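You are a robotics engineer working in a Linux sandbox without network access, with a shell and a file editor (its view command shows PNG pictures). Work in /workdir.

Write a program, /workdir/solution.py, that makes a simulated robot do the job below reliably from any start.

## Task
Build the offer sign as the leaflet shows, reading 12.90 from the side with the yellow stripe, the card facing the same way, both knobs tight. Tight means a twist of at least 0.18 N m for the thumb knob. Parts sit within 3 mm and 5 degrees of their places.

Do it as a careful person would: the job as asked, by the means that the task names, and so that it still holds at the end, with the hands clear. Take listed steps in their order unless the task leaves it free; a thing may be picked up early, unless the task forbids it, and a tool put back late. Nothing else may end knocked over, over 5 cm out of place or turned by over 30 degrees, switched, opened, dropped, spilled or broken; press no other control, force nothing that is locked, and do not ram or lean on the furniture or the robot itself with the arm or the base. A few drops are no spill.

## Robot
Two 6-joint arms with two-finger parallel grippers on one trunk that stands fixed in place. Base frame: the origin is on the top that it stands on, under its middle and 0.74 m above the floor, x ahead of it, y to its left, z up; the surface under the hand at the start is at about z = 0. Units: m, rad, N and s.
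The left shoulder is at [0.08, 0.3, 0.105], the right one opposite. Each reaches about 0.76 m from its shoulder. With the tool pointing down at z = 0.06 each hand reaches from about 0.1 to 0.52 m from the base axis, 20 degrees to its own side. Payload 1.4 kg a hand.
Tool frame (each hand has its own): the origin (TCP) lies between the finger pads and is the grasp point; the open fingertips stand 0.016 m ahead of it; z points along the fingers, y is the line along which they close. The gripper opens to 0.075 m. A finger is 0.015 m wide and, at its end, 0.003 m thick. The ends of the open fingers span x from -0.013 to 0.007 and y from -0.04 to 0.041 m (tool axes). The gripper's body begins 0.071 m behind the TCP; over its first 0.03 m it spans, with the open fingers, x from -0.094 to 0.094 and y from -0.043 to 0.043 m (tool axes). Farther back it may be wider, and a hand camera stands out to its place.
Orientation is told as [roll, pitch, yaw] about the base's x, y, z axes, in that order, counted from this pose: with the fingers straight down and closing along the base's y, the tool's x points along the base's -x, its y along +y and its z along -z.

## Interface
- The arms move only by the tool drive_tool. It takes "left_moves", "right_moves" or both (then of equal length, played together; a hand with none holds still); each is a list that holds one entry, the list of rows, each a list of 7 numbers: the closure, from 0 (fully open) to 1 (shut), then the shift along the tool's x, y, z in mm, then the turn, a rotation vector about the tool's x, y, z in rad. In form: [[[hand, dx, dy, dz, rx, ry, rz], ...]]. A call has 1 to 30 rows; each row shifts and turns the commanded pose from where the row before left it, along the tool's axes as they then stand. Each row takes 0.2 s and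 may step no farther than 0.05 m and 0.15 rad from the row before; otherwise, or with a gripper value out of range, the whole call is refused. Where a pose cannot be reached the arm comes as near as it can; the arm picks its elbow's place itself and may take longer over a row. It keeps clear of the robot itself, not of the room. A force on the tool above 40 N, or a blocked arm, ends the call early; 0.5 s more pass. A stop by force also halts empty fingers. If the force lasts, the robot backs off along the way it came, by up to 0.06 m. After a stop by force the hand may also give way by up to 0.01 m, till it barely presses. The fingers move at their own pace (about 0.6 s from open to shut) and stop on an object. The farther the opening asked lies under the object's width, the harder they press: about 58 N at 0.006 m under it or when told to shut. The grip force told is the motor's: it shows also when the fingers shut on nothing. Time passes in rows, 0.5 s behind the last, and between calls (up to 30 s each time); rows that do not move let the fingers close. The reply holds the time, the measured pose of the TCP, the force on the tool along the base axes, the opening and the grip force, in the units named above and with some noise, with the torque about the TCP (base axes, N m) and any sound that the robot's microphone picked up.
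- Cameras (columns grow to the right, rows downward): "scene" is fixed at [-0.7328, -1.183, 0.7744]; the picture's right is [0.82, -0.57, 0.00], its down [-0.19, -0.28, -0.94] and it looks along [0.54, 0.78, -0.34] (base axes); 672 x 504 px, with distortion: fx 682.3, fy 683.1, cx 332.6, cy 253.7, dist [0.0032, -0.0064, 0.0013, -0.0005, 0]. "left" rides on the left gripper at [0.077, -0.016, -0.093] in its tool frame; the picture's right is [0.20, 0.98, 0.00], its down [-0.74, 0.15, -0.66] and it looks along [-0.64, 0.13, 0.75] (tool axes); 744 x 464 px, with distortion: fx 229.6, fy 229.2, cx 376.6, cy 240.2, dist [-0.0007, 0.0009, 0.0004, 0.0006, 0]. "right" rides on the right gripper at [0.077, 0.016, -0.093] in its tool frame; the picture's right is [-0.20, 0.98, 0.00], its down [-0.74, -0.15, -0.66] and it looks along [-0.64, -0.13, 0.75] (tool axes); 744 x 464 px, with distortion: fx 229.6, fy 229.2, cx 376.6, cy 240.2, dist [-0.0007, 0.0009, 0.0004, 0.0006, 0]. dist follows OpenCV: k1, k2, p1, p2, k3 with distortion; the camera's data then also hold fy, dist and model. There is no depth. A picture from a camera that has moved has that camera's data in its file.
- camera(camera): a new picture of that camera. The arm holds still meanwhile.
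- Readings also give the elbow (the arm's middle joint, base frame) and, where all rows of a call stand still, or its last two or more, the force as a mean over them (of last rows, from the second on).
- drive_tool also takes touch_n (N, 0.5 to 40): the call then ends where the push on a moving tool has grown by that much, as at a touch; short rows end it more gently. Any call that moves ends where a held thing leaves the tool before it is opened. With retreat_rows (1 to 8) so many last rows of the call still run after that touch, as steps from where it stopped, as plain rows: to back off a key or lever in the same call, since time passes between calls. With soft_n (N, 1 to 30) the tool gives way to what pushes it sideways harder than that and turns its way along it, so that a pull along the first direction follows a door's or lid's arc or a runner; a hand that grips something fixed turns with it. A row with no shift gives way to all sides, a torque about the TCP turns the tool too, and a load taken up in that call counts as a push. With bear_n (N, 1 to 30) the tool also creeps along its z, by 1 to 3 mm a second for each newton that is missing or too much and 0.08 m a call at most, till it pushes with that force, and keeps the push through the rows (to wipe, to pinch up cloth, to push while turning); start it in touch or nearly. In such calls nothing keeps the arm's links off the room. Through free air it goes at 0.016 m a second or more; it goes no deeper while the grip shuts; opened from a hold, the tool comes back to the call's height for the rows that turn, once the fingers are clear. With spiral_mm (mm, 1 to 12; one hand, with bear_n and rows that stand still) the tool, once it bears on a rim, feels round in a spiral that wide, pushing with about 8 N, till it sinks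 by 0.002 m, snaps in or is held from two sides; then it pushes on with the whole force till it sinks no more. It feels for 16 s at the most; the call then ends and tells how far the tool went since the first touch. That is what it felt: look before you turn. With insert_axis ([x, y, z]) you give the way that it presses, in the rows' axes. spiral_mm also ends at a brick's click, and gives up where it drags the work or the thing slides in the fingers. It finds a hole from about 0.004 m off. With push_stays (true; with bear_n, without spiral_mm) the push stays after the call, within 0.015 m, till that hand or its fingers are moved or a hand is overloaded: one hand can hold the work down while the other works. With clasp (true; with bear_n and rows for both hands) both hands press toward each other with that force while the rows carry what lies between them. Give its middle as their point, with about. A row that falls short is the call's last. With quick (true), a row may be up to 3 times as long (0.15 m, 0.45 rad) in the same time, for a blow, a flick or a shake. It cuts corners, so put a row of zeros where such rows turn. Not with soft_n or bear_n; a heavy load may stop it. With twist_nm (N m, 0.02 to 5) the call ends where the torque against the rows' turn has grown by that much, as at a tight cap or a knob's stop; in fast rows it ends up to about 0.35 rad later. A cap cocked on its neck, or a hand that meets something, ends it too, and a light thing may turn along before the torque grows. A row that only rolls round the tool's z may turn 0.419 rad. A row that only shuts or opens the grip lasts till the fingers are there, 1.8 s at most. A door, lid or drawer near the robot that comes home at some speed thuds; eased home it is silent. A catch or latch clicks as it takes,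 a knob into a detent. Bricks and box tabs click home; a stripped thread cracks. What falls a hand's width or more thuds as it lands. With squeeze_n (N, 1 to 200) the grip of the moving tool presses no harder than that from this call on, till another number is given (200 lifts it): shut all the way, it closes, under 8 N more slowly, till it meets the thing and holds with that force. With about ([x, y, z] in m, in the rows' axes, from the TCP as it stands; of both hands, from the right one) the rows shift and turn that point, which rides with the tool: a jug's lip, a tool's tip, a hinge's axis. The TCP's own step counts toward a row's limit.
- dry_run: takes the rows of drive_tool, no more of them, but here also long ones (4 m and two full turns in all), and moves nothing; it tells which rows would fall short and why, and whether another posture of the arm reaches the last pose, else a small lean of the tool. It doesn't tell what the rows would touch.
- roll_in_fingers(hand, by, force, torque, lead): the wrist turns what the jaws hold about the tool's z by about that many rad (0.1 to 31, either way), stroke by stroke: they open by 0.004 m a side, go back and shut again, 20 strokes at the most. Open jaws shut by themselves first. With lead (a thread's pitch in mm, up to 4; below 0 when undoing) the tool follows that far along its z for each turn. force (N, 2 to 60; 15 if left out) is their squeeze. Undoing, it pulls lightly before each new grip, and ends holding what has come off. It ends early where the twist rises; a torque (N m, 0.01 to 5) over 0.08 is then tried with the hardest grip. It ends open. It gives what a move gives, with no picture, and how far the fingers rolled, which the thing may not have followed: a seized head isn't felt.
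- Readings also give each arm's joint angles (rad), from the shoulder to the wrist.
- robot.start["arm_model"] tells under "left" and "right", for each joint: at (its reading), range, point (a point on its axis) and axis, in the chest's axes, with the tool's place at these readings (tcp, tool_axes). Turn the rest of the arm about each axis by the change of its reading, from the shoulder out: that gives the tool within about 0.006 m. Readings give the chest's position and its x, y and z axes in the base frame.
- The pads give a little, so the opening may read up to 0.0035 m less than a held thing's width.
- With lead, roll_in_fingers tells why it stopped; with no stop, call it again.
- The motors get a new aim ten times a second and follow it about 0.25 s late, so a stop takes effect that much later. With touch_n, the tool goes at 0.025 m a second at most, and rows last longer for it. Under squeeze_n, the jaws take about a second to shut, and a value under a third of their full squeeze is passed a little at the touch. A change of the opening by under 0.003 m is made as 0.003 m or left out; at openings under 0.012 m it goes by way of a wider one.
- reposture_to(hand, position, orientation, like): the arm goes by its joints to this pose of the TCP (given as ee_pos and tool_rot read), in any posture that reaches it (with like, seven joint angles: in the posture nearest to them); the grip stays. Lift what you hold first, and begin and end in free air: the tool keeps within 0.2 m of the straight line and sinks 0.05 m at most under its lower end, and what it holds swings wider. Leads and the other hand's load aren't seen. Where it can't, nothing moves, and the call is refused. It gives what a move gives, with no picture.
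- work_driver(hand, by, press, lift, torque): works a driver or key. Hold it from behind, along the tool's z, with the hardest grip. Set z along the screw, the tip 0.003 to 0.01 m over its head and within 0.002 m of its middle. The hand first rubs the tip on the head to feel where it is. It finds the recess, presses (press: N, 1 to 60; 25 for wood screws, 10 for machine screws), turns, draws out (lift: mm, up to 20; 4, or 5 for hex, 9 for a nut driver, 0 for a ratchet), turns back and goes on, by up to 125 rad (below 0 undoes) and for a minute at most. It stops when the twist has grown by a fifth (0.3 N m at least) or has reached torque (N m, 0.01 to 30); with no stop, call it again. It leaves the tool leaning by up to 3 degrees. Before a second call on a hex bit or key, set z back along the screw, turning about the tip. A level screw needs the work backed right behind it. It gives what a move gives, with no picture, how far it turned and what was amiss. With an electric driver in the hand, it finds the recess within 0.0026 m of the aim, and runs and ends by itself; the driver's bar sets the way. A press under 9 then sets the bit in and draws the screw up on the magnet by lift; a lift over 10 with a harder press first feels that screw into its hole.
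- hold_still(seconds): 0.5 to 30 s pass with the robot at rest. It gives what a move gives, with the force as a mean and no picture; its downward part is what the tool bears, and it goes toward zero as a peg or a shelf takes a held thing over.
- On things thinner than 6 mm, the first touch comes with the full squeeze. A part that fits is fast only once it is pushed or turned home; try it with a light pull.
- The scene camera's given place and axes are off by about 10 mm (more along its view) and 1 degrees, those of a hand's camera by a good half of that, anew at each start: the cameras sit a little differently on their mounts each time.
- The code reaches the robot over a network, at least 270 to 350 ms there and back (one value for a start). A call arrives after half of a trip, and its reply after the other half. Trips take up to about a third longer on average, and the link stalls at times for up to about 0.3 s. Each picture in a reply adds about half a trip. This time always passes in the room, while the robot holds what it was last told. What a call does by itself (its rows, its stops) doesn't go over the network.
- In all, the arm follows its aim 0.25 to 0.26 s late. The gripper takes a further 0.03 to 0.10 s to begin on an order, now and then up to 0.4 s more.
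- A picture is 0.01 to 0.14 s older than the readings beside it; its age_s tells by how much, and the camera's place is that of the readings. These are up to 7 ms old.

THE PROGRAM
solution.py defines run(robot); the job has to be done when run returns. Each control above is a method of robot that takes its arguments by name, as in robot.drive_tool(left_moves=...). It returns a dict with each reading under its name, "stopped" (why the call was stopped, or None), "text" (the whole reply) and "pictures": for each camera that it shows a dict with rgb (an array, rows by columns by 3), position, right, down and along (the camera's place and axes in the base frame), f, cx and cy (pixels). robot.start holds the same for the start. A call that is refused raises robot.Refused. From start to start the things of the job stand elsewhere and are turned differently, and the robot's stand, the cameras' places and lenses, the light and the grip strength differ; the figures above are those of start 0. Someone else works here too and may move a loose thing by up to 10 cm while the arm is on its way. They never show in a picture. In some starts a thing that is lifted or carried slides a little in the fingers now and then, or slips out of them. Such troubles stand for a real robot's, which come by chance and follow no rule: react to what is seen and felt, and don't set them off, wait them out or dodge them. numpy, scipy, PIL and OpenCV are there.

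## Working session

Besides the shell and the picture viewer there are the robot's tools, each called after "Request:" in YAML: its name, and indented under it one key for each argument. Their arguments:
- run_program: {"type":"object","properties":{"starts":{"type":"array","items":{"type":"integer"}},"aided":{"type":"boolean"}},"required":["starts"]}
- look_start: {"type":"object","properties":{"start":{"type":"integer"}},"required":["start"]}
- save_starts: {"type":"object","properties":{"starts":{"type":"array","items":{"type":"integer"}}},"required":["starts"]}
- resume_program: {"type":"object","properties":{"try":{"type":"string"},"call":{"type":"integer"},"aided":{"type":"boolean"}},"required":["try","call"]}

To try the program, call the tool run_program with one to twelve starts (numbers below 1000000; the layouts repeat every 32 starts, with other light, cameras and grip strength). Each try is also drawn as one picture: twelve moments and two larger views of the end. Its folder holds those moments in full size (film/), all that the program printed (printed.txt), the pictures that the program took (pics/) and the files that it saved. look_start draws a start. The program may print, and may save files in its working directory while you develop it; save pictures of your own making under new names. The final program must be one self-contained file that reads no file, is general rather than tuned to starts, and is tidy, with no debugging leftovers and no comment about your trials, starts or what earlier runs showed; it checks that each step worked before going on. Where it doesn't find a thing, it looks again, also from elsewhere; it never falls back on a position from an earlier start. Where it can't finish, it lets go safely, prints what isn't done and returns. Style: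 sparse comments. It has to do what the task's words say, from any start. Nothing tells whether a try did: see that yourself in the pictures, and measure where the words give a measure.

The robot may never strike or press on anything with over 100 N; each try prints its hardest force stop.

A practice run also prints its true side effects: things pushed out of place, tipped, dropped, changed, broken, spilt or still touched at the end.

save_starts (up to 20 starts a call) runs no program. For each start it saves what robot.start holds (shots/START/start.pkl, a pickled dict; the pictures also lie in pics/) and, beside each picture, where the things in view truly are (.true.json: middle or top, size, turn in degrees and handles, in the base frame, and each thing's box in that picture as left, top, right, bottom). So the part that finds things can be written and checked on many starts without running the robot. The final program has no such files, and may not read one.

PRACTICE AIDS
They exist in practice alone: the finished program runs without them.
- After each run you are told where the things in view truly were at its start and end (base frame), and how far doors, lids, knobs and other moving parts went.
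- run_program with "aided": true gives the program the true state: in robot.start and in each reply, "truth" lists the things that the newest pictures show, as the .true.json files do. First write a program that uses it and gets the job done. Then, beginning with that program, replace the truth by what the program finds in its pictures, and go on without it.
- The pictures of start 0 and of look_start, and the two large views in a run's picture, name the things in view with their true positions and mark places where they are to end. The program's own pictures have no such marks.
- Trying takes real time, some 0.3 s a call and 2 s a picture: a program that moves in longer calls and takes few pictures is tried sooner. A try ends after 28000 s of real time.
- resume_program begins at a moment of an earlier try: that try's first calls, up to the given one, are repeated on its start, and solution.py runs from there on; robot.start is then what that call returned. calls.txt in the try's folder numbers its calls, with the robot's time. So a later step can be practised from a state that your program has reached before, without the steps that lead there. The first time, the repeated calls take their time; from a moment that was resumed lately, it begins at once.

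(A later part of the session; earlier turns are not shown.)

View /workdir/view/a.png

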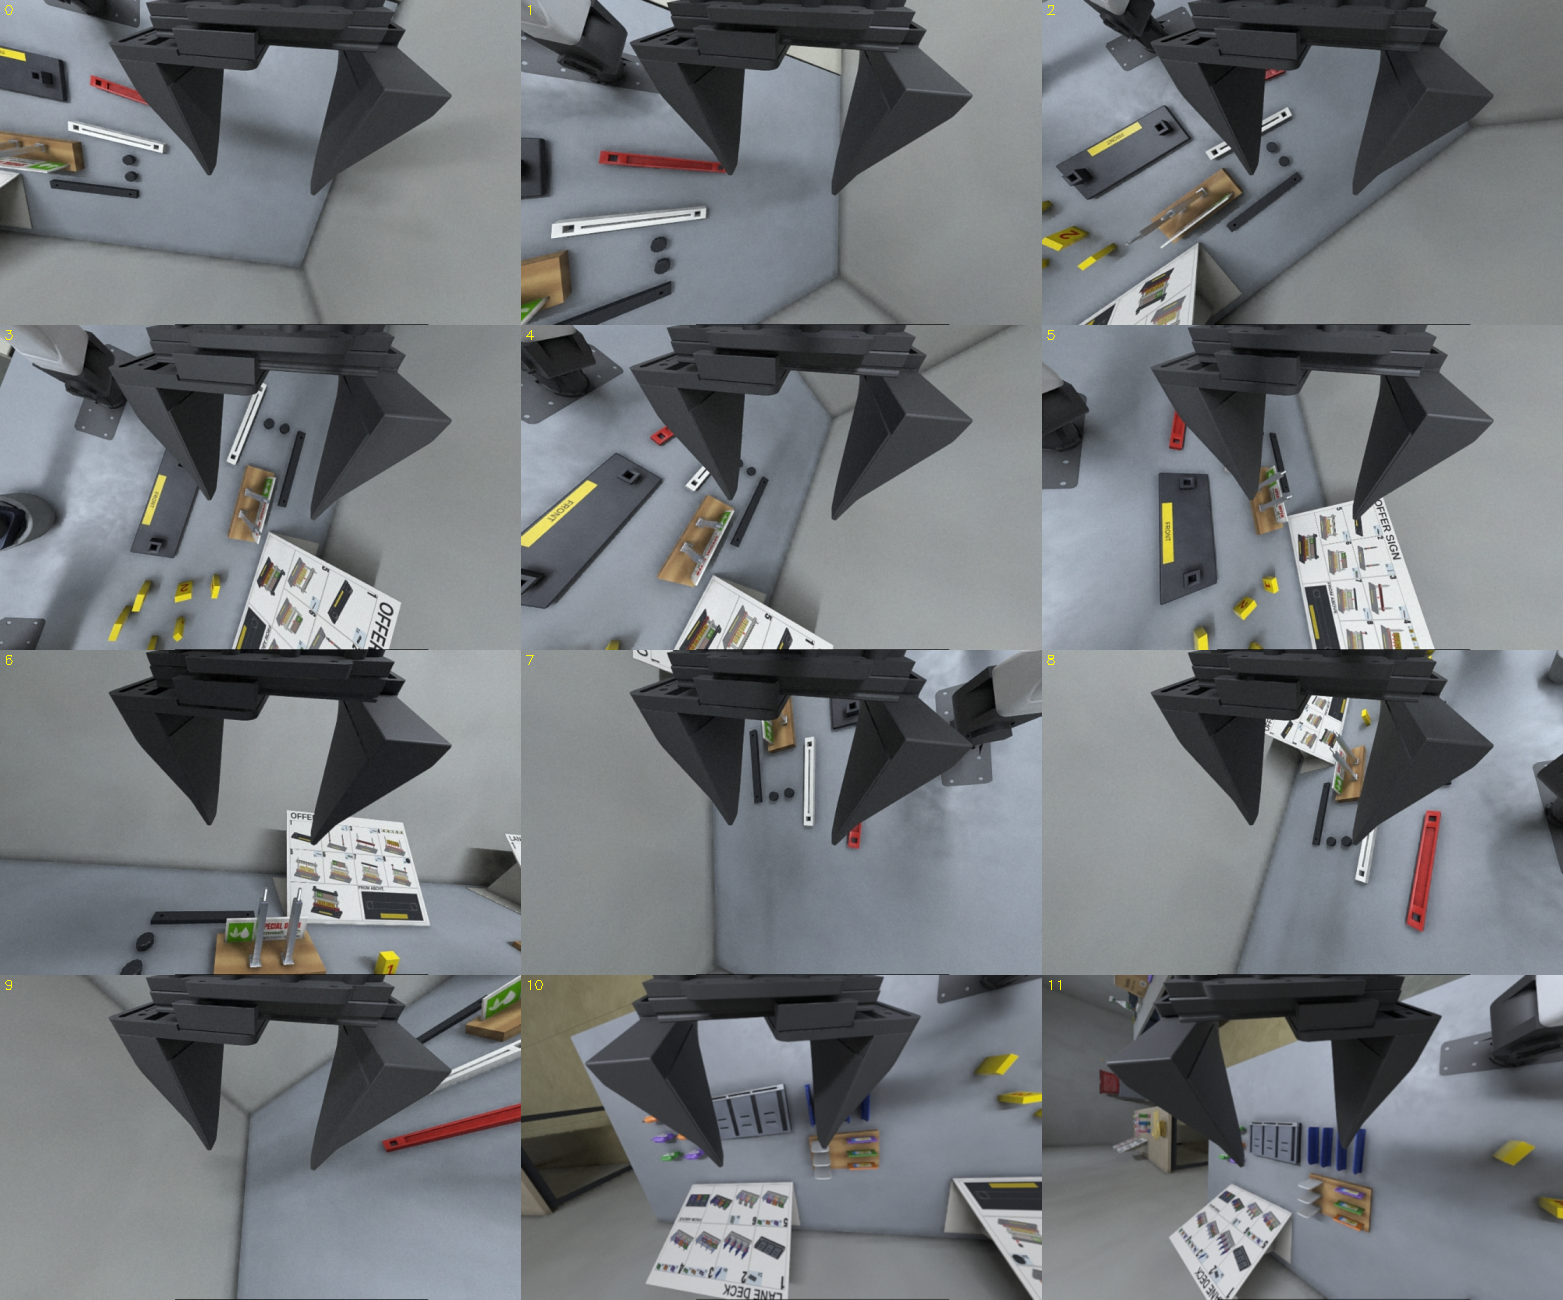

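```bash
cd /workdir; python -c "
import pickle;D=pickle.load(open('/tmp/res3.pkl','rb'))[2];print({k:round(float(v)*1000,1) for k,v in D.items()})"
cat > src/c_shapes.py <<'E'
# ---------------------------------------------------------------- the parts' shapes

DARK, WHITE, RED, YELLOW, GREEN, WOOD, METAL = range(7)
QUARTER = np.pi / 2


class Shape:
    """Edges to be found in pictures, boxes to keep clear of, and a coloured skin.

    It is given in mm with z from the foot, and kept in m about its middle. x runs along
    the part, and its printed side faces -y.
    """

    def __init__(self, size, colour):
        self.size, self.colour = np.array(size) * MM, colour
        self.edges, self.boxes = np.zeros((0, 13)), np.zeros((0, 6))
        self.skin, self.halo = np.zeros((0, 8)), np.zeros((0, 10))

    def point(self, p):
        return np.asarray(p, float) * MM - self.size[2] / 2 * EZ

    def edge(self, a, b, face, other, outline_only=False):
        self.edges = np.vstack([self.edges, np.r_[self.point(a), self.point(b), face, other, outline_only]])

    def box(self, size, at=(0, 0, 0), edges=True, foot=True, painted=True):
        half = np.array(size) / 2
        middle = at + half[2] * EZ
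        self.boxes = np.vstack([self.boxes, np.r_[self.point(middle), half * MM]])
        for i, j, k in ((0, 1, 2), (1, 2, 0), (2, 0, 1)):
            u, v, w = np.eye(3)[[i, j, k]]
            for a, b in grid([-1, 1], [-1, 1]):
                centre = middle + a * half[i] * u + b * half[j] * v
                if edges and (foot or centre[2] > at[2]):
                    self.edge(centre - half[k] * w, centre + half[k] * w, a * u, b * v)
                for t in spaced(size[k], 30, 2) if painted else ():
                    p = self.point(centre + 5 * (a * u + b * v) + t * w)
                    self.halo = np.vstack([self.halo, np.r_[p, a * u, b * v, min(size[k] / 2, 30)]])
            for a in (-1, 1) if painted else ():
                self.paint(middle + a * half[k] * w, size[i] * u, size[j] * v, a * w, self.colour)
        return self

    def paint(self, middle, u, v, face, colour, weight=1):
        spots = grid(*(spaced(norm(side), 26, 1 + (norm(side) > 12) + (norm(side) > 30)) for side in (u, v)))
        area = weight * norm(u) * norm(v) / len(spots)
        rows = [np.r_[self.point(middle + a * unit(u) + b * unit(v)), face, area, colour] for a, b in spots]
        self.skin = np.vstack([self.skin, rows])

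    def loop(self, corners, face):
        for a, b in zip(corners, np.roll(corners, -1, 0)):
            self.edge(a, b, face, face)
        return self

    def patch(self, middle, size, face=EZ, colour=None):
        u, v = size[0] * EX, size[1] * np.cross(face, EX)
        if colour is not None:
            kept = (self.skin[:, 3:6] @ face < 0.5) | (
                abs((self.skin[:, :3] - self.point(middle)) @ unit(np.array([u, v])).T)
                > (np.array(size) / 2 + 2) * MM).any(1)
            self.skin = self.skin[kept]
            self.paint(np.array(middle), u, v, face, colour, weight=4)
        return self.loop([middle + (a * u + b * v) / 2 for a, b in ((-1, -1), (1, -1), (1, 1), (-1, 1))], face)

    def rod(self, radius, foot, top, rims):
        spokes = rot(2, np.arange(25) * np.pi / 12)[..., 0]
        faces = unit(spokes[:-1] + spokes[1:])
        for k in range(24):
            a, b = radius * spokes[k:k + 2]
            self.edge(a + foot * EZ, a + top * EZ, faces[k], faces[k - 1], outline_only=True)
            for z, end in ((top, EZ), (foot, -EZ))[:rims]:
                self.edge(a + z * EZ, b + z * EZ, faces[k], end)
        return self

    @cached_property
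    def rim(self):
        """Points all over the shape's edges, to test it against obstacles while it is carried."""
        return np.vstack([box[:3] + grid(*(np.linspace(-h, h, int(h / 0.011) + 2) for h in box[3:]))
                          for box in self.boxes])

    def resting(self, turns):
        """The shape's poses on the table, turned as given."""
        return frame(abs(turns[..., 2, :]) @ self.size[:, None] / 2 * EZ, turns)


def spaced(length, step, least):
    count = max(round(length / step), least)
    return ((np.arange(count) + 0.5) / count - 0.5) * length


def rail(height, colour):
    return Shape((236, 24, height), colour).box((236, 24, height))


SPAN = 100
BASE = Shape((260, 96, 36), DARK).box((260, 96, 12)).patch((0, -34.3, 12), (120, 16.6), EZ, YELLOW)
TILE_RAIL = rail(14, RED).patch((0, 0, 14), (160, 15))
CARD_RAIL = rail(20, WHITE).patch((0, 0, 20), (171, 4.6))
TOP_RAIL = rail(12, DARK)
for end in (-SPAN, SPAN):
    BASE.box((26, 26, 24), (end, 0, 12), foot=False, painted=False).patch((end, 0, 36), (14, 14))
    TILE_RAIL.patch((end, 0, 14), (12.7, 12.7)).patch((end, 0, 0), (12.7, 12.7), -EZ)
    CARD_RAIL.patch((end, 0, 20), (12.8, 12.8)).patch((end, 0, 0), (12.8, 12.8), -EZ)
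    TOP_RAIL.loop(3.75 * rot(2, np.arange(8) * np.pi / 4)[..., 0] + (end, 0, 12), EZ)
POST = (Shape((20, 20, 170), METAL).box((12, 12, 146)).box((20, 20, 2.5), (0, 0, 18), painted=False)
        .rod(3, 146, 170, rims=1).box((5, 5, 24), (0, 0, 146), edges=False, painted=False))
HOLDER = Shape((200, 80, 24), WOOD).box((200, 80, 24))
CARD = Shape((170, 4, 62), WHITE).box((170, 4, 62)).patch((-55, -2, 30.5), (50, 49), -EY, GREEN)
KNOB = Shape((28, 28, 20), DARK).rod(14, 6.5, 20, rims=2).box((23, 23, 20), edges=False)
TILE_WIDTHS = {"1": 31, "2": 35, ".": 17, "9": 36, "0": 37, "3": 34, "6": 36}
TILES = {mark: Shape((width, 14, 50), YELLOW).box((width, 14, 50)) for mark, width in TILE_WIDTHS.items()}
E
cat >> src/d_picture.py <<'E'

    def on_plane(self, u, height):
        """Where the rays through pixels meet a level plane; NaN where they run upward."""
        camera = self.pose()
        rays = np.c_[(u - self.centre) / self.focal, np.ones(len(u))] @ axes(camera).T
        return pos(camera) + rays * (height - camera[2, 3]) / np.where(rays[:, 2:] < -0.02, rays[:, 2:], np.nan)

    @cached_property
    def colours(self):
        """How much each pixel is of each colour, with the table as the measure of the light."""
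        u = grid(range(8, self.last[0], 12), range(8, self.last[1], 12))
        spots = self.on_plane(u, 0)
        free = self.lookup(self.free, u) > 0
        near = free & (norm(spots[:, :2] - [0.2, spots[free, 1][np.isfinite(spots[free, 1])].mean()]) < 0.5)
        samples = self.lookup(self.rgb, u[near if near.sum() > 60 else free])
        grey = samples.std(1) < 0.25 * samples.mean(1)
        table = np.median(samples[grey] if grey.sum() > 20 else samples, 0)
        r, g, b = np.moveaxis(cv2.GaussianBlur(self.rgb, (0, 0), 0.6) / table + 0.02, -1, 0)
        return np.stack([r, g, b])
E
cat > src/e_belief.py <<'E'
# ---------------------------------------------------------------- what is where

ON_TABLE = np.array([4, 4, 0.2, 2, 2, 80]) * 1e-3


class Thing:
    """A part with its pose: in the tool's frame while an arm holds it, else in the room's."""

    def __init__(self, name, shape, slots):
        self.name, self.shape, self.slots = name, shape, slots
        self.T, self.arm = None, None

    def pose(self):
        return self.arm.tool() @ self.T if self.arm else self.T

    def boxes(self, T=None):
        T = self.pose() if T is None else T
        return [(T @ frame(box[:3]), box[3:]) for box in self.shape.boxes]


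class Belief:
    """One Kalman filter over both arms' calibration and the poses of all things."""

    def __init__(self):
        self.arms = [Arm("left", 0), Arm("right", CAL_MEAN.size)]
        self.things = []
        self.cov = np.diag(np.tile(CAL_SPREAD.ravel(), 2) ** 2)

    def known(self):
        return [thing for thing in self.things if thing.T is not None]

    def add(self, name, shape):
        thing = Thing(name, shape, len(self.cov) + np.arange(6))
        self.things.append(thing)
        self.cov = np.pad(self.cov, (0, 6))
        return thing

    def put(self, thing, T, spread=ON_TABLE, arm=None):
        thing.T, thing.arm = T, arm
        self.cov[thing.slots] = self.cov[:, thing.slots] = 0
        self.loosen(thing, spread)

    def loosen(self, thing, spread):
        self.cov[thing.slots, thing.slots] += np.square(spread)

    def wander(self, arm, q):
        """What the calibration does not explain fades as the arm moves on."""
        keep = 0.97 * np.exp(-abs(q - arm.seen_at).sum() / 0.6)
        slots = arm.slots[DRIFT]
        arm.cal[DRIFT] *= keep
        self.cov[slots] *= keep
        self.cov[:, slots] *= keep
        self.cov[slots, slots] += (1 - keep ** 2) * CAL_SPREAD[DRIFT] ** 2
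        arm.seen_at = q.copy()

    def tool_twists(self, arm, q, way):
        J = np.zeros((6, len(self.cov)))
        J[:, arm.slots[:MOUNT]] = arm.jacobian(q, way)[:, None] * arm.terms(q, way)
        J[:, arm.slots[MOUNT]] = twists(np.eye(3), pos(arm.mount()))
        return J

    def seen_from(self, picture, thing):
        """How the filter's state moves a thing against a picture's camera."""
        J = -self.tool_twists(picture.arm, picture.q, picture.way)
        J[:, picture.arm.slots[LENS]] = -twists(axes(picture.tool()), pos(picture.pose()))
        place = pos(thing.pose())
        if thing.arm:
            J += self.tool_twists(thing.arm, thing.arm.q, thing.arm.way)
        J[:, thing.slots] = twists(axes(thing.arm.tool()) if thing.arm else np.eye(3), place)
        return twists(np.eye(3), -place) @ J

    def correct(self, J, information, pull):
        """Take in a measurement of J @ state, given as information and information @ value."""
        cross = self.cov @ J.T
        gain = cross @ np.linalg.inv(np.eye(6) + information @ J @ cross)
        change = gain @ pull
        self.cov -= gain @ information @ cross.T
        self.cov = (self.cov + self.cov.T) / 2
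        for arm in self.arms:
            arm.cal += change[arm.slots]
        for thing in self.known():
            thing.T = nudged(thing.T, change[thing.slots])
E
sed -i 's/self.q = self.aim = self.goal = self.seen_at = None/self.q = self.aim = self.goal = None/; s/self.way, self.lean = np.zeros((2, 6))/self.way, self.lean, self.seen_at = np.zeros((3, 6))/' src/b_arm.py
```

```text
{'bl': 260.0, 'bw': 95.2, 'bh': 12.4, 'sx': 100.2, 'sy': 0.1, 'sw': 25.7, 'sh': 35.2, 'so': 13.0, 'stl': 119.8, 'stw': 16.6, 'sty': -34.3, 'rl': 236.0, 'rw': 24.1, 'th': 13.1, 'thx': 100.1, 'tho': 12.7, 'tgl': 160.2, 'tgw': 15.0, 'ch': 19.2, 'chx': 100.0, 'cho': 12.8, 'cgl': 171.1, 'cgw': 4.6, 'ph': 11.3, 'phx': 100.2, 'pho': 7.5, 'hl': 200.0, 'hw': 80.0, 'hh': 23.6, 'pw': 12.0, 'pz': 145.7, 'pr': 2.7, 'pt': 169.8, 'cw': 20.0, 'c0': 18.0, 'c1': 18.9, 'kl': 170.0, 'kw': 4.5, 'kh': 62.0, 'g0': -79.9, 'g1': -30.3, 'gz0': 5.6, 'gz1': 54.6, 'kr': 14.1, 'k0': 5.8, 'k1': 18.0, 'tt': 13.9, 'tz': 50.0, 'tw': -0.4}
```

```bash
cd /workdir; python - <<'E'
s=open('src/d_picture.py').read()
i=s.index('    @cached_property\n    def colours')
s=s[:i]+'''    @cached_property
    def balanced(self):
        """The picture in multiples of the table's colour."""
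        u = grid(range(8, self.last[0], 12), range(8, self.last[1], 12))
        free = self.lookup(self.free, u) > 0
        near = free & (norm(self.on_plane(u, 0)[:, :2] - [0.2, self.pose()[1, 3]]) < 0.4)
        samples = self.lookup(self.rgb, u[near if near.sum() > 60 else free])
        grey = samples.std(1) < 0.25 * samples.mean(1)
        return self.rgb / np.maximum(np.median(samples[grey] if grey.sum() > 20 else samples, 0), 1)

    @cached_property
    def colours(self):
        """How much each pixel is of each colour, from 0 to 1."""
        r, g, b = cv2.split(cv2.GaussianBlur(self.balanced.astype(np.float32), (0, 0), 0.6) + 0.03)
        light, hue, blue = (r + g + b) / 3, g / r, b / np.maximum(r, g)
        plain = ramp(blue, 0.55, 0.7)
        yellow = ramp(blue, 0.5, 0.35) * ramp(hue, 0.7, 0.8) * ramp(hue, 1.3, 1.1)
        red = ramp(hue, 0.6, 0.45)
        printed = red * cv2.morphologyEx(yellow, cv2.MORPH_CLOSE, np.ones((15, 15), np.uint8))
        maps = {DARK: plain * ramp(light, 0.8, 0.5),
                WHITE: plain * np.maximum(ramp(light, 1.1, 1.35), ramp(blue, 0.94, 0.88) * ramp(light, 0.6, 0.8)),
                RED: red - printed,
                YELLOW: np.maximum(yellow, printed),
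                GREEN: ramp(hue, 1.2, 1.5) * ramp(blue, 0.8, 0.6),
                WOOD: ramp(blue, 0.72, 0.58) * ramp(hue, 0.45, 0.55) * ramp(hue, 0.85, 0.77) * ramp(blue, 0.15, 0.25),
                METAL: plain * ramp(abs(light - 1), 0.05, 0.2)}
        return np.stack([maps[colour] for colour in sorted(maps)], -1).astype(np.float16)
'''
s=s.replace("        self.last = ","        self.balls = [other.balls(other.q, other.gap) for other in arms]\n        self.last = ").replace("def __init__(self, arm, shot):","def __init__(self, arm, arms, shot):")
s=s.replace("        self.balls = [other.balls(other.q, other.gap) for other in arms]\n","""        balls = [np.column_stack(other.balls(other.q, other.gap)) for other in arms]
        self.balls = np.vstack([b[-LIMB_BALLS:] if other is arm else b for b, other in zip(balls, arms)])
""")
open('src/d_picture.py','w').write(s)
s=open('src/b_arm.py').read()
s=s.replace("FINGER = finger_balls()\n","FINGER, LIMB_BALLS = finger_balls(), 13\n")
open('src/b_arm.py','w').write(s)
s=open('src/h_drive.py').read()
s=s.replace("Picture(arm, self.robot","Picture(arm, self.arms, self.robot")
open('src/h_drive.py','w').write(s)
E
cat > src/f_track.py <<'E'
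# ---------------------------------------------------------------- matching shapes to pictures

FIXTURES = [(frame((0.04, 0.3 * side, 0.07)), np.array([0.06, 0.042, 0.07])) for side in (1, -1)] + [
    (frame((0, 0, 0.05)), np.array([0.052, 0.052, 0.05])),
    (frame((-0.11, 0, 0.45)), np.array([0.135, 0.03, 0.35]))]


def behind(eye, points, boxes, pad):
    """Which points are hidden from the eye by boxes."""
    if not boxes:
        return np.zeros(len(points), bool)
    back, half = inv(np.array([T for T, _ in boxes])), np.array([h for _, h in boxes])[:, None] + pad
    start = apply(back, eye)[:, None]
    rays = apply(back, points) - start + 1e-12
    cuts = np.sort([(half - start) / rays, (-half - start) / rays], 0)
    return (np.maximum(cuts[0].max(-1), 0) < np.minimum(cuts[1].min(-1), 1)).any(0)


def behind_balls(eye, points, balls):
    rays = points - eye
    along = np.clip((balls[:, :3] - eye) @ rays.T / norm(rays) ** 2, 0, 1)
    return (norm(along[..., None] * rays - (balls[:, None, :3] - eye)) < balls[:, 3:] + 0.003).any(0)


def in_sight(picture, points, boxes):
    camera = picture.pose()
    shown = picture.lookup(picture.free, picture.pixels(apply(inv(camera), points))) > 0
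    shown[shown] = ~(behind(pos(camera), points[shown], boxes, 0.001)
                     | behind_balls(pos(camera), points[shown], picture.balls))
    return shown


def colour_match(picture, shape, poses, open_view):
    """For each pose: how well the colours fill its outline and end there, and how much of it shows."""
    M = inv(picture.pose()) @ poses
    eye = pos(inv(M))[:, None]
    skin, halo = shape.skin, shape.halo
    rays = eye - skin[:, :3]
    area = np.maximum(np.einsum("nmi,mi->nm", rays, skin[:, 3:6]), 0) * skin[:, 6]
    u = picture.pixels(apply(M, skin[:, :3]))
    weight = area * picture.lookup(open_view, u)
    shown = weight.sum(1) / (area.sum(1) + 1e-9)
    whole = np.clip(u + 0.5, 0, picture.last).astype(int)
    inside = (weight * picture.colours[whole[..., 1], whole[..., 0], skin[:, 7].astype(int)]).sum(1)
    inside /= weight.sum(1) + 1e-9
    rays = eye - halo[:, :3]
    outline = np.einsum("nmi,mi->nm", rays, halo[:, 3:6]) * np.einsum("nmi,mi->nm", rays, halo[:, 6:9]) < 0
    u = picture.pixels(apply(M, halo[:, :3]))
    weight = outline * halo[:, 9] * picture.lookup(open_view, u)
    outside = (weight * picture.lookup(picture.colours[..., shape.colour], u)).sum(1) / (weight.sum(1) + 1e-9)
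    return inside - outside, shown


def climb(score, poses, step, rounds=(1, 0.6, 0.35, 0.2), keep=10):
    """Random search: the best poses are scattered again and again, by less each time."""
    for shrink in rounds:
        best = poses[np.argsort(-score(poses))[:keep]]
        noise = shrink * RNG.normal(size=(24, len(best), 6)) @ step.T
        poses = np.concatenate([best, nudged(best, noise).reshape(-1, 4, 4)])
    scores = score(poses)
    return poses[scores.argmax()], scores.max()


def root(cov):
    values, vectors = np.linalg.eigh(cov)
    return vectors * np.sqrt(np.maximum(values, 1e-14))


class Outline:
    """Points along those edges of a shape that a picture should show."""

    def __init__(self, picture, shape, T, boxes):
        self.picture, self.camera = picture, picture.pose()
        edges, eye = shape.edges, apply(inv(T), pos(self.camera))
        a, b = edges[:, :3], edges[:, 3:6]
        view = unit(eye - (a + b) / 2)
        facing = np.array([(view * edges[:, 6:9]).sum(1), (view * edges[:, 9:12]).sum(1)])
        visible = np.where(edges[:, 12] > 0, facing.prod(0) < 0, facing.max(0) > 0.12)
        if shape.colour == DARK:
            visible &= np.maximum(apply(T, a)[:, 2], apply(T, b)[:, 2]) > 0.002
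        span = norm(np.cross(view, b - a)) / norm(eye - (a + b) / 2) * picture.focal[0]
        counts = visible * np.clip(np.round(span / 4 + 0.2), 0, 30).astype(int)
        self.edge = np.repeat(np.arange(len(edges)), counts)
        t = (np.arange(counts.sum()) - np.repeat(counts.cumsum() - counts, counts) + 0.5) / counts[self.edge]
        self.points, self.along = a[self.edge] + t[:, None] * (b - a)[self.edge], unit(b - a)[self.edge]
        total = len(t)
        own = [(T @ frame(box[:3]), box[3:]) for box in shape.boxes]
        places = apply(T, self.points)
        kept = in_sight(picture, places, boxes) & ~behind(pos(self.camera), places, own, -0.0004)
        self.points, self.along, self.edge = self.points[kept], self.along[kept], self.edge[kept]
        self.shown = kept.sum() / max(total, 1)

    def project(self, T):
        """Pixels, their normals, and how far a nudge of T moves them along these."""
        M = inv(self.camera) @ T
        seen = apply(M, self.points)
        u = self.picture.pixels(seen)
        normals = unit(self.picture.pixels(seen + 1e-4 * self.along @ axes(M).T) - u) @ [[0, 1], [-1, 0]]
        scaled = normals * self.picture.focal / seen[:, 2:]
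        pull = np.c_[scaled, -(scaled * seen[:, :2]).sum(1) / seen[:, 2]] @ axes(self.camera).T
        return u, normals, np.c_[pull, np.cross(self.points @ axes(T).T, pull)]

    def contrast(self, u, normals, reach):
        """The strength of edges across each point, at offsets of half a pixel."""
        offsets = np.arange(-2 * reach - 2, 2 * reach + 3) / 2
        lines = 0
        for side in (-1, 0, 1):
            where = (u + side * normals @ [[0, -1], [1, 0]])[:, None] + offsets[:, None] * normals[:, None]
            lines += cv2.remap(self.picture.rgb, where.astype(np.float32), None, cv2.INTER_LINEAR) / 3
        return offsets[2:-2], norm(lines[:, 4:] - lines[:, :-4]) / np.sqrt(lines[:, 2:-2].mean(2) + 15)

    def nearest_edges(self, u, normals, reach):
        offsets, strength = self.contrast(u, normals, reach)
        left, middle, right = strength[:, :-2], strength[:, 1:-1], strength[:, 2:]
        merit = ((middle >= left) & (middle > right) & (middle > 0.9)) * np.minimum(middle, 5)
        rows, k = np.arange(len(u)), (merit * np.exp(-(offsets[1:-1] / reach) ** 2)).argmax(1)
        a, b, c = left[rows, k], middle[rows, k], right[rows, k]
        shift = np.clip(0.25 * (a - c) / np.minimum(a - 2 * b + c, -1e-6), -0.25, 0.25)
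        return offsets[k + 1] + shift, np.minimum(merit[rows, k] / 3, 1)

    def search(self, T, cov):
        """The pose within cov whose edges lie best on the picture's."""
        u, normals, J = self.project(T)
        moves = J @ root(cov)
        spread = norm(moves).max()
        if spread < 0.8:
            return T
        reach = int(min(3 * spread + 2, 24))
        strength = np.minimum(self.contrast(u, normals, reach)[1] / 4, 1) ** 0.7
        best, rows = np.zeros((1, 6)), np.arange(len(u))
        for shrink in (1, 0.5, 0.25, 0.12):
            table = cv2.GaussianBlur(strength, (0, 0), 1 + 0.5 * spread * shrink, sigmaY=0.01)
            trials = best[RNG.integers(len(best), size=700)] + shrink * RNG.normal(size=(700, 6))
            trials[:len(best)] = best
            columns = np.clip(2 * (trials @ moves.T + reach) + 0.5, 0, 4 * reach).astype(int)
            best = trials[np.argsort(0.002 * norm(trials) ** 2 - table[rows, columns].mean(1))[:12]]
        return nudged(T, root(cov) @ best[0])

    def refine(self, T, prior, cov):
        """Fit the edges from T on. Gives the pose, what the edges tell about prior, and their support."""
        crowd = np.bincount(self.edge)[self.edge]
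        precision = np.linalg.inv(cov + 1e-12 * np.eye(6))
        for reach in (3, 2, 2):
            u, normals, J = self.project(T)
            offsets, strength = self.nearest_edges(u, normals, reach)
            start, step = between(prior, T), np.zeros(6)
            for _ in range(4):
                misses = offsets - J @ step
                weights = strength / (1 + (misses / (0.3 * reach)) ** 2) ** 2 / (0.3 ** 2 + crowd * 0.15 ** 2)
                information, pull = J.T * weights @ J, J.T @ (weights * (offsets + J @ start))
                step = np.linalg.solve(information + precision, pull) - start
            T = nudged(T, step)
        blur = np.linalg.inv(np.eye(6) + information * np.square([1.2e-4] * 3 + [1.2e-3] * 3))
        return T, blur @ information, blur @ pull, ((strength > 0) & (abs(misses) < 0.8)).mean()
E
cat > dev/off.py <<'E'
import sys;sys.path.insert(0,'/workdir/tools');sys.path.insert(0,'/workdir/dev')
import build;build.load()
from sol import *
import sol,pickle,time
from mont import mont
NAMES={'sign base':('base',BASE),'tile rail':('tile rail',TILE_RAIL),'card rail':('card rail',CARD_RAIL),'top rail':('top rail',TOP_RAIL),'post holder':('holder',HOLDER),'sign post':('post',POST),'offer card':('card',CARD),'thumb knob':('knob',KNOB),'decimal point tile':('.',TILES['.'])}
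for k,v in dict(one='1',two='2',nine='9',zero='0',three='3',six='6').items(): NAMES['figure %s tile'%k]=(v,TILES[v])
def tpose(t): return frame(t['centre'],rot(2,np.radians(t['yaw'])))
def survey(s,B):
    L=pickle.load(open(f'/workdir/data/s{s}.pkl','rb'));pics=[];th={}
    for a in B.arms: a.q=np.array([a.side,-.45,1.4,1.3,0,0])
    for n,q,way,gap,shot,truth,aim,lean in L:
        a=B.arms[n=='right'];a.q,a.way,a.gap=q,way,gap;pics.append(Picture(a,B.arms,shot));a.q=np.array([a.side,-.45,1.4,1.3,0,0])
        for t in truth: th[(t['name'],tuple(t['centre']))]=t
    return pics,list(th.values())
def draw(p,items,k=1,boxes=[],flip=True):
    im=cv2.resize(np.ascontiguousarray(p.rgb[...,::-1].astype(np.uint8)),None,fx=k,fy=k,interpolation=cv2.INTER_CUBIC)
    for shape,T in items:
        o=Outline(p,shape,T,boxes)
        if not len(o.points): continue
        u,n,J=o.project(T);d,w=o.nearest_edges(u,n,2)
        for ui,di,wi in zip(u,d,w):
            x,y=np.round((ui+.5)*k-.5).astype(int);c=(255,0,0) if wi==0 else (0,255,0) if abs(di)<.8 else (255,0,255)
            if k>1: cv2.circle(im,(x,y),1,c,-1)
            else: im[y:y+2,x:x+2]=c
    return im[::-1,::-1].copy() if flip else im
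def cmap(p):
    pal=np.array([(255,0,0),(255,255,255),(0,0,255),(0,255,255),(0,255,0),(0,100,200),(0,0,0)],np.float32)
    return (np.clip(p.colours.astype(np.float32)@pal,0,255)*(.3+.7*p.free[...,None])).astype(np.uint8)[::-1,::-1].copy()
E
cat > /tmp/t.py <<'E'
import sys;sys.path.insert(0,'/workdir/dev')
from off import *
out=[]
for s,i in((5,3),(0,2),(2,3),(7,8),(30,3),(6,4),(8,14),(9,4)):
    B=Belief();pics,th=survey(s,B);p=pics[i];out+=[draw(p,[]),cmap(p)]
mont(out,'/workdir/view/a.png',4,.62)
E
python /tmp/t.py
```

```text
(no output)
```

View /workdir/view/a.png

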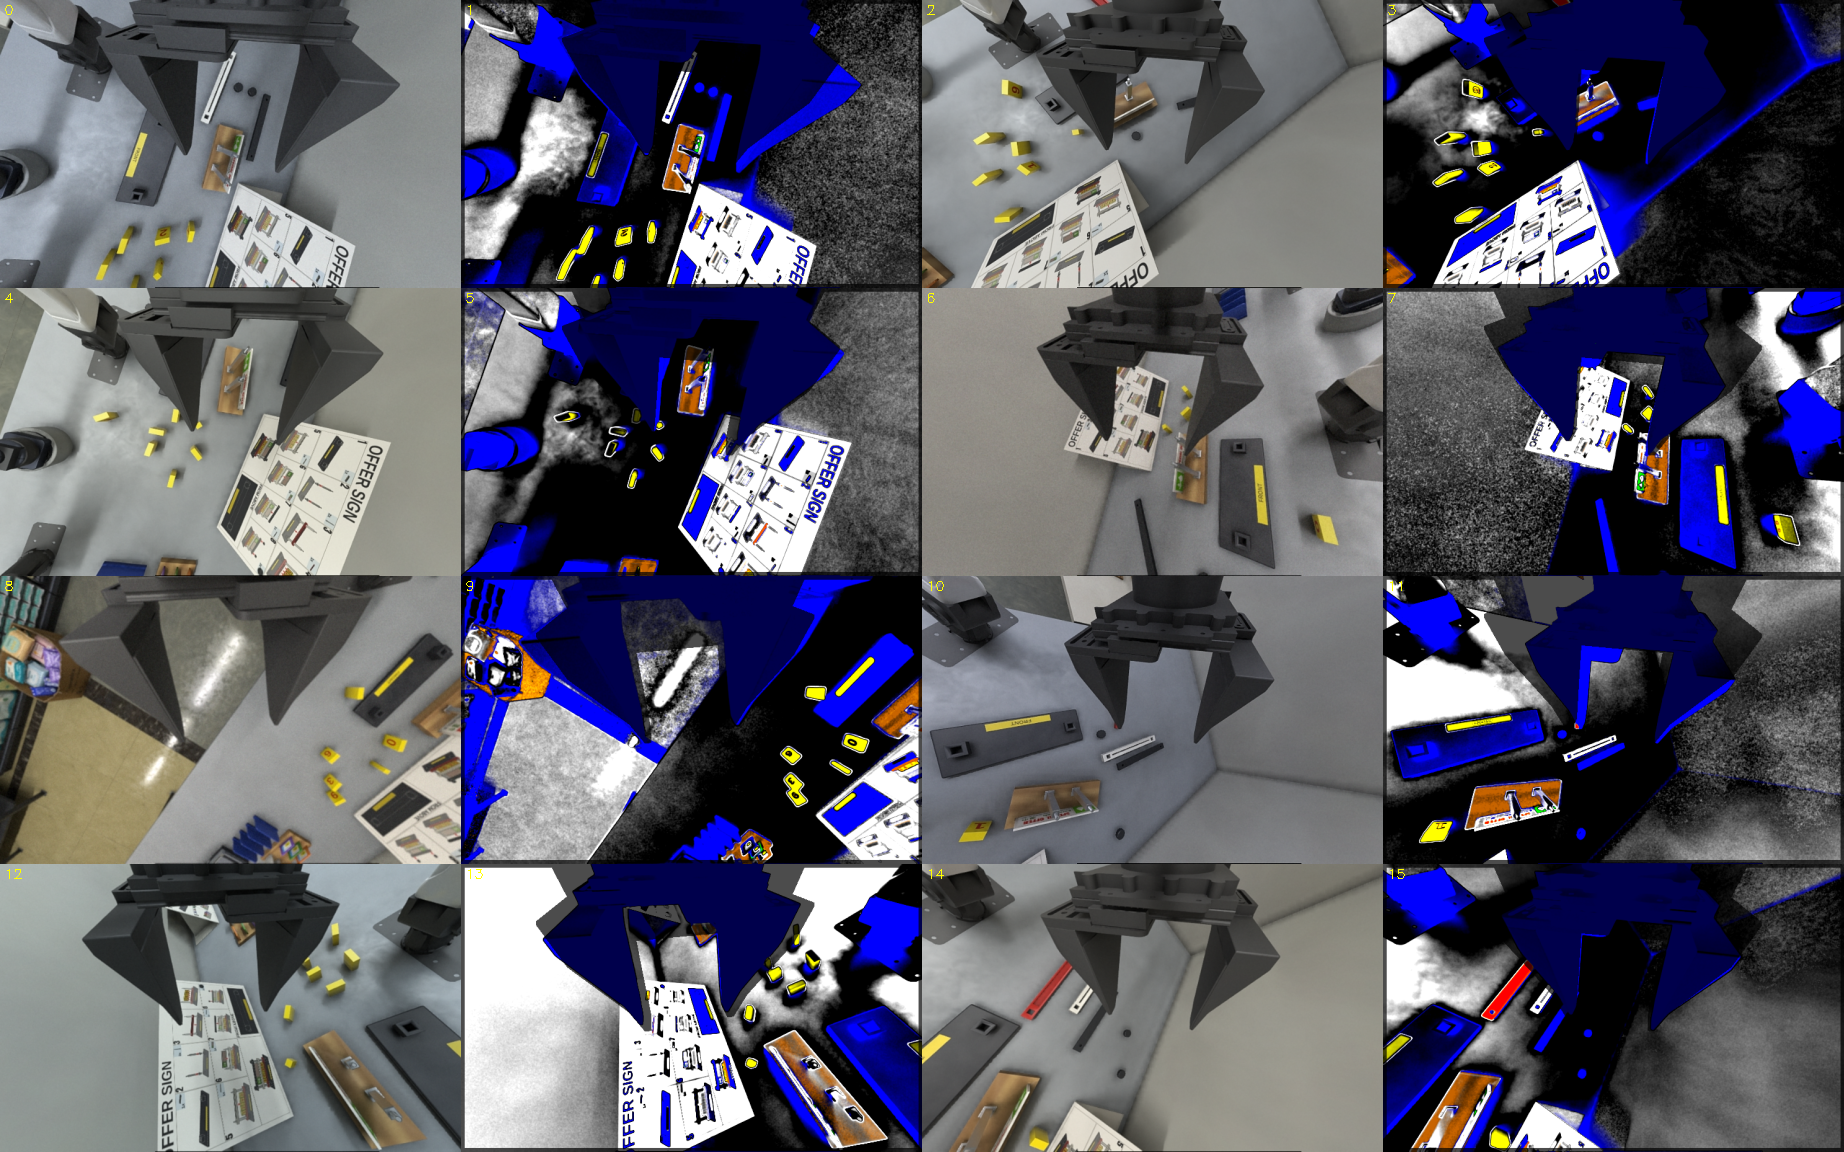

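```bash
cd /workdir; python - <<'E'
s=open('tools/fingerfit.py').read()
a=s.index('F0=');b=s.index('def samp')
s=s[:a]+'''F0=dict(xf=.007,t0=.0023,z0=.015,t1=.0072,z1=-.0122,t2=.0226,z2=-.049,q0x=-.0065,q0z=.0144,q1x=-.05,q1z=-.045,i0=0.,i1=0.001,i2=.001,ya=.0241,yb=.0254,za=-.0621,zb=-.0686)
def edges(f,gap,s):
    f=type('F',(),f);E=[];g=gap/2
    def add(a,b,out,k,move=1): 
        m=lambda p:[p[0],s*k*(p[1]+g*move),p[2]]
        E.append(np.r_[m(a),m(b),out[0],s*k*out[1],out[2]])
    for k in(-1,1):
        P=[(f.xf,f.t0,f.z0),(f.xf,f.t1,f.z1),(f.xf,f.t2,f.z2)]
        for a,b in zip(P,P[1:]): add(a,b,(0,1,0),k)
        if k>0 or gap>.05: add((f.q0x,f.i0,f.q0z),(f.q1x,f.i1,f.q1z),(0,-1,0),k)
        elif gap<.025: add((f.xf,f.i0,.014),(f.xf,f.i2,-.045),(0,-1,0),k)
        if k>0: add((f.xf,f.i0,.0158),(f.q0x,f.i0,f.q0z),(0,-1,0),k)
    if gap>.05:
        add((f.xf,f.ya,f.za),(-.03,f.ya,f.za),(0,1,0),-1)
        add((f.xf,f.yb,f.zb),(-.025,f.yb,f.zb),(0,1,0),1)
    return np.array(E)
'''+s[b:]
s=s.replace("for s in range(32):\n    st=pickle.load(open(f'shots/{s}/start.pkl','rb'))\n    for h in SIDE: pics.append((h,[(st['pictures'][h]['rgb'],.0749)]))","""for s in (0,1,2,3,4,5,6,7,8,9,30):
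    L=pickle.load(open(f'data/s{s}.pkl','rb'))
    for h in SIDE: pics.append((h,[(np.median([p[4]['rgb'] for p in L if p[0]==h][1:6],0).astype(np.uint8),.0749)]))""")
s=s.replace("((64,0),(64,3),(3,0),(20,0))","((22,1),(22,3),(3,0),(20,0))").replace("np.minimum(l[0][0].mean(2),110)","np.minimum(l[0][0].mean(2),130)").replace("(p[:,:-4]<90)","(p[:,:-4]<120)").replace("(.0002 if k in('xf','z0')","(.00002 if k in('xf','z0','i0')")
open('tools/fingerfit2.py','w').write(s)
E
python tools/fingerfit2.py
```

```text
{'xf': 7.0, 't0': 2.85, 'z0': 15.0, 't1': 7.63, 'z1': -11.95, 't2': 23.02, 'z2': -48.75, 'q0x': -7.11, 'q0z': 14.18, 'q1x': -54.07, 'q1z': -41.56, 'i0': -0.0, 'i1': 2.36, 'i2': 2.62, 'ya': 24.38, 'yb': 26.02, 'za': -62.62, 'zb': -68.81}
[0.11 0.09 0.15 0.07 0.12 0.09 0.08 0.06 0.11 0.09 0.15 0.08 0.08 0.09 0.11 0.09 0.12 0.07 0.07 0.08 0.1  0.17 0.12]
left [ 1.  -0.9 -2.9 -0.6  1.2 -5.1] [4.6 4.2 5.9 5.2 4.2 6.8] [-0.1 -5.8  0.6 -1.8 -1.2  2.6]
right [-1.1 -2.   1.8  1.6 -2.7  2.4] [4.  2.2 4.3 6.5 4.3 4.9] [-2.9 -2.6  2.5  2.5  1.2  2.6]
```

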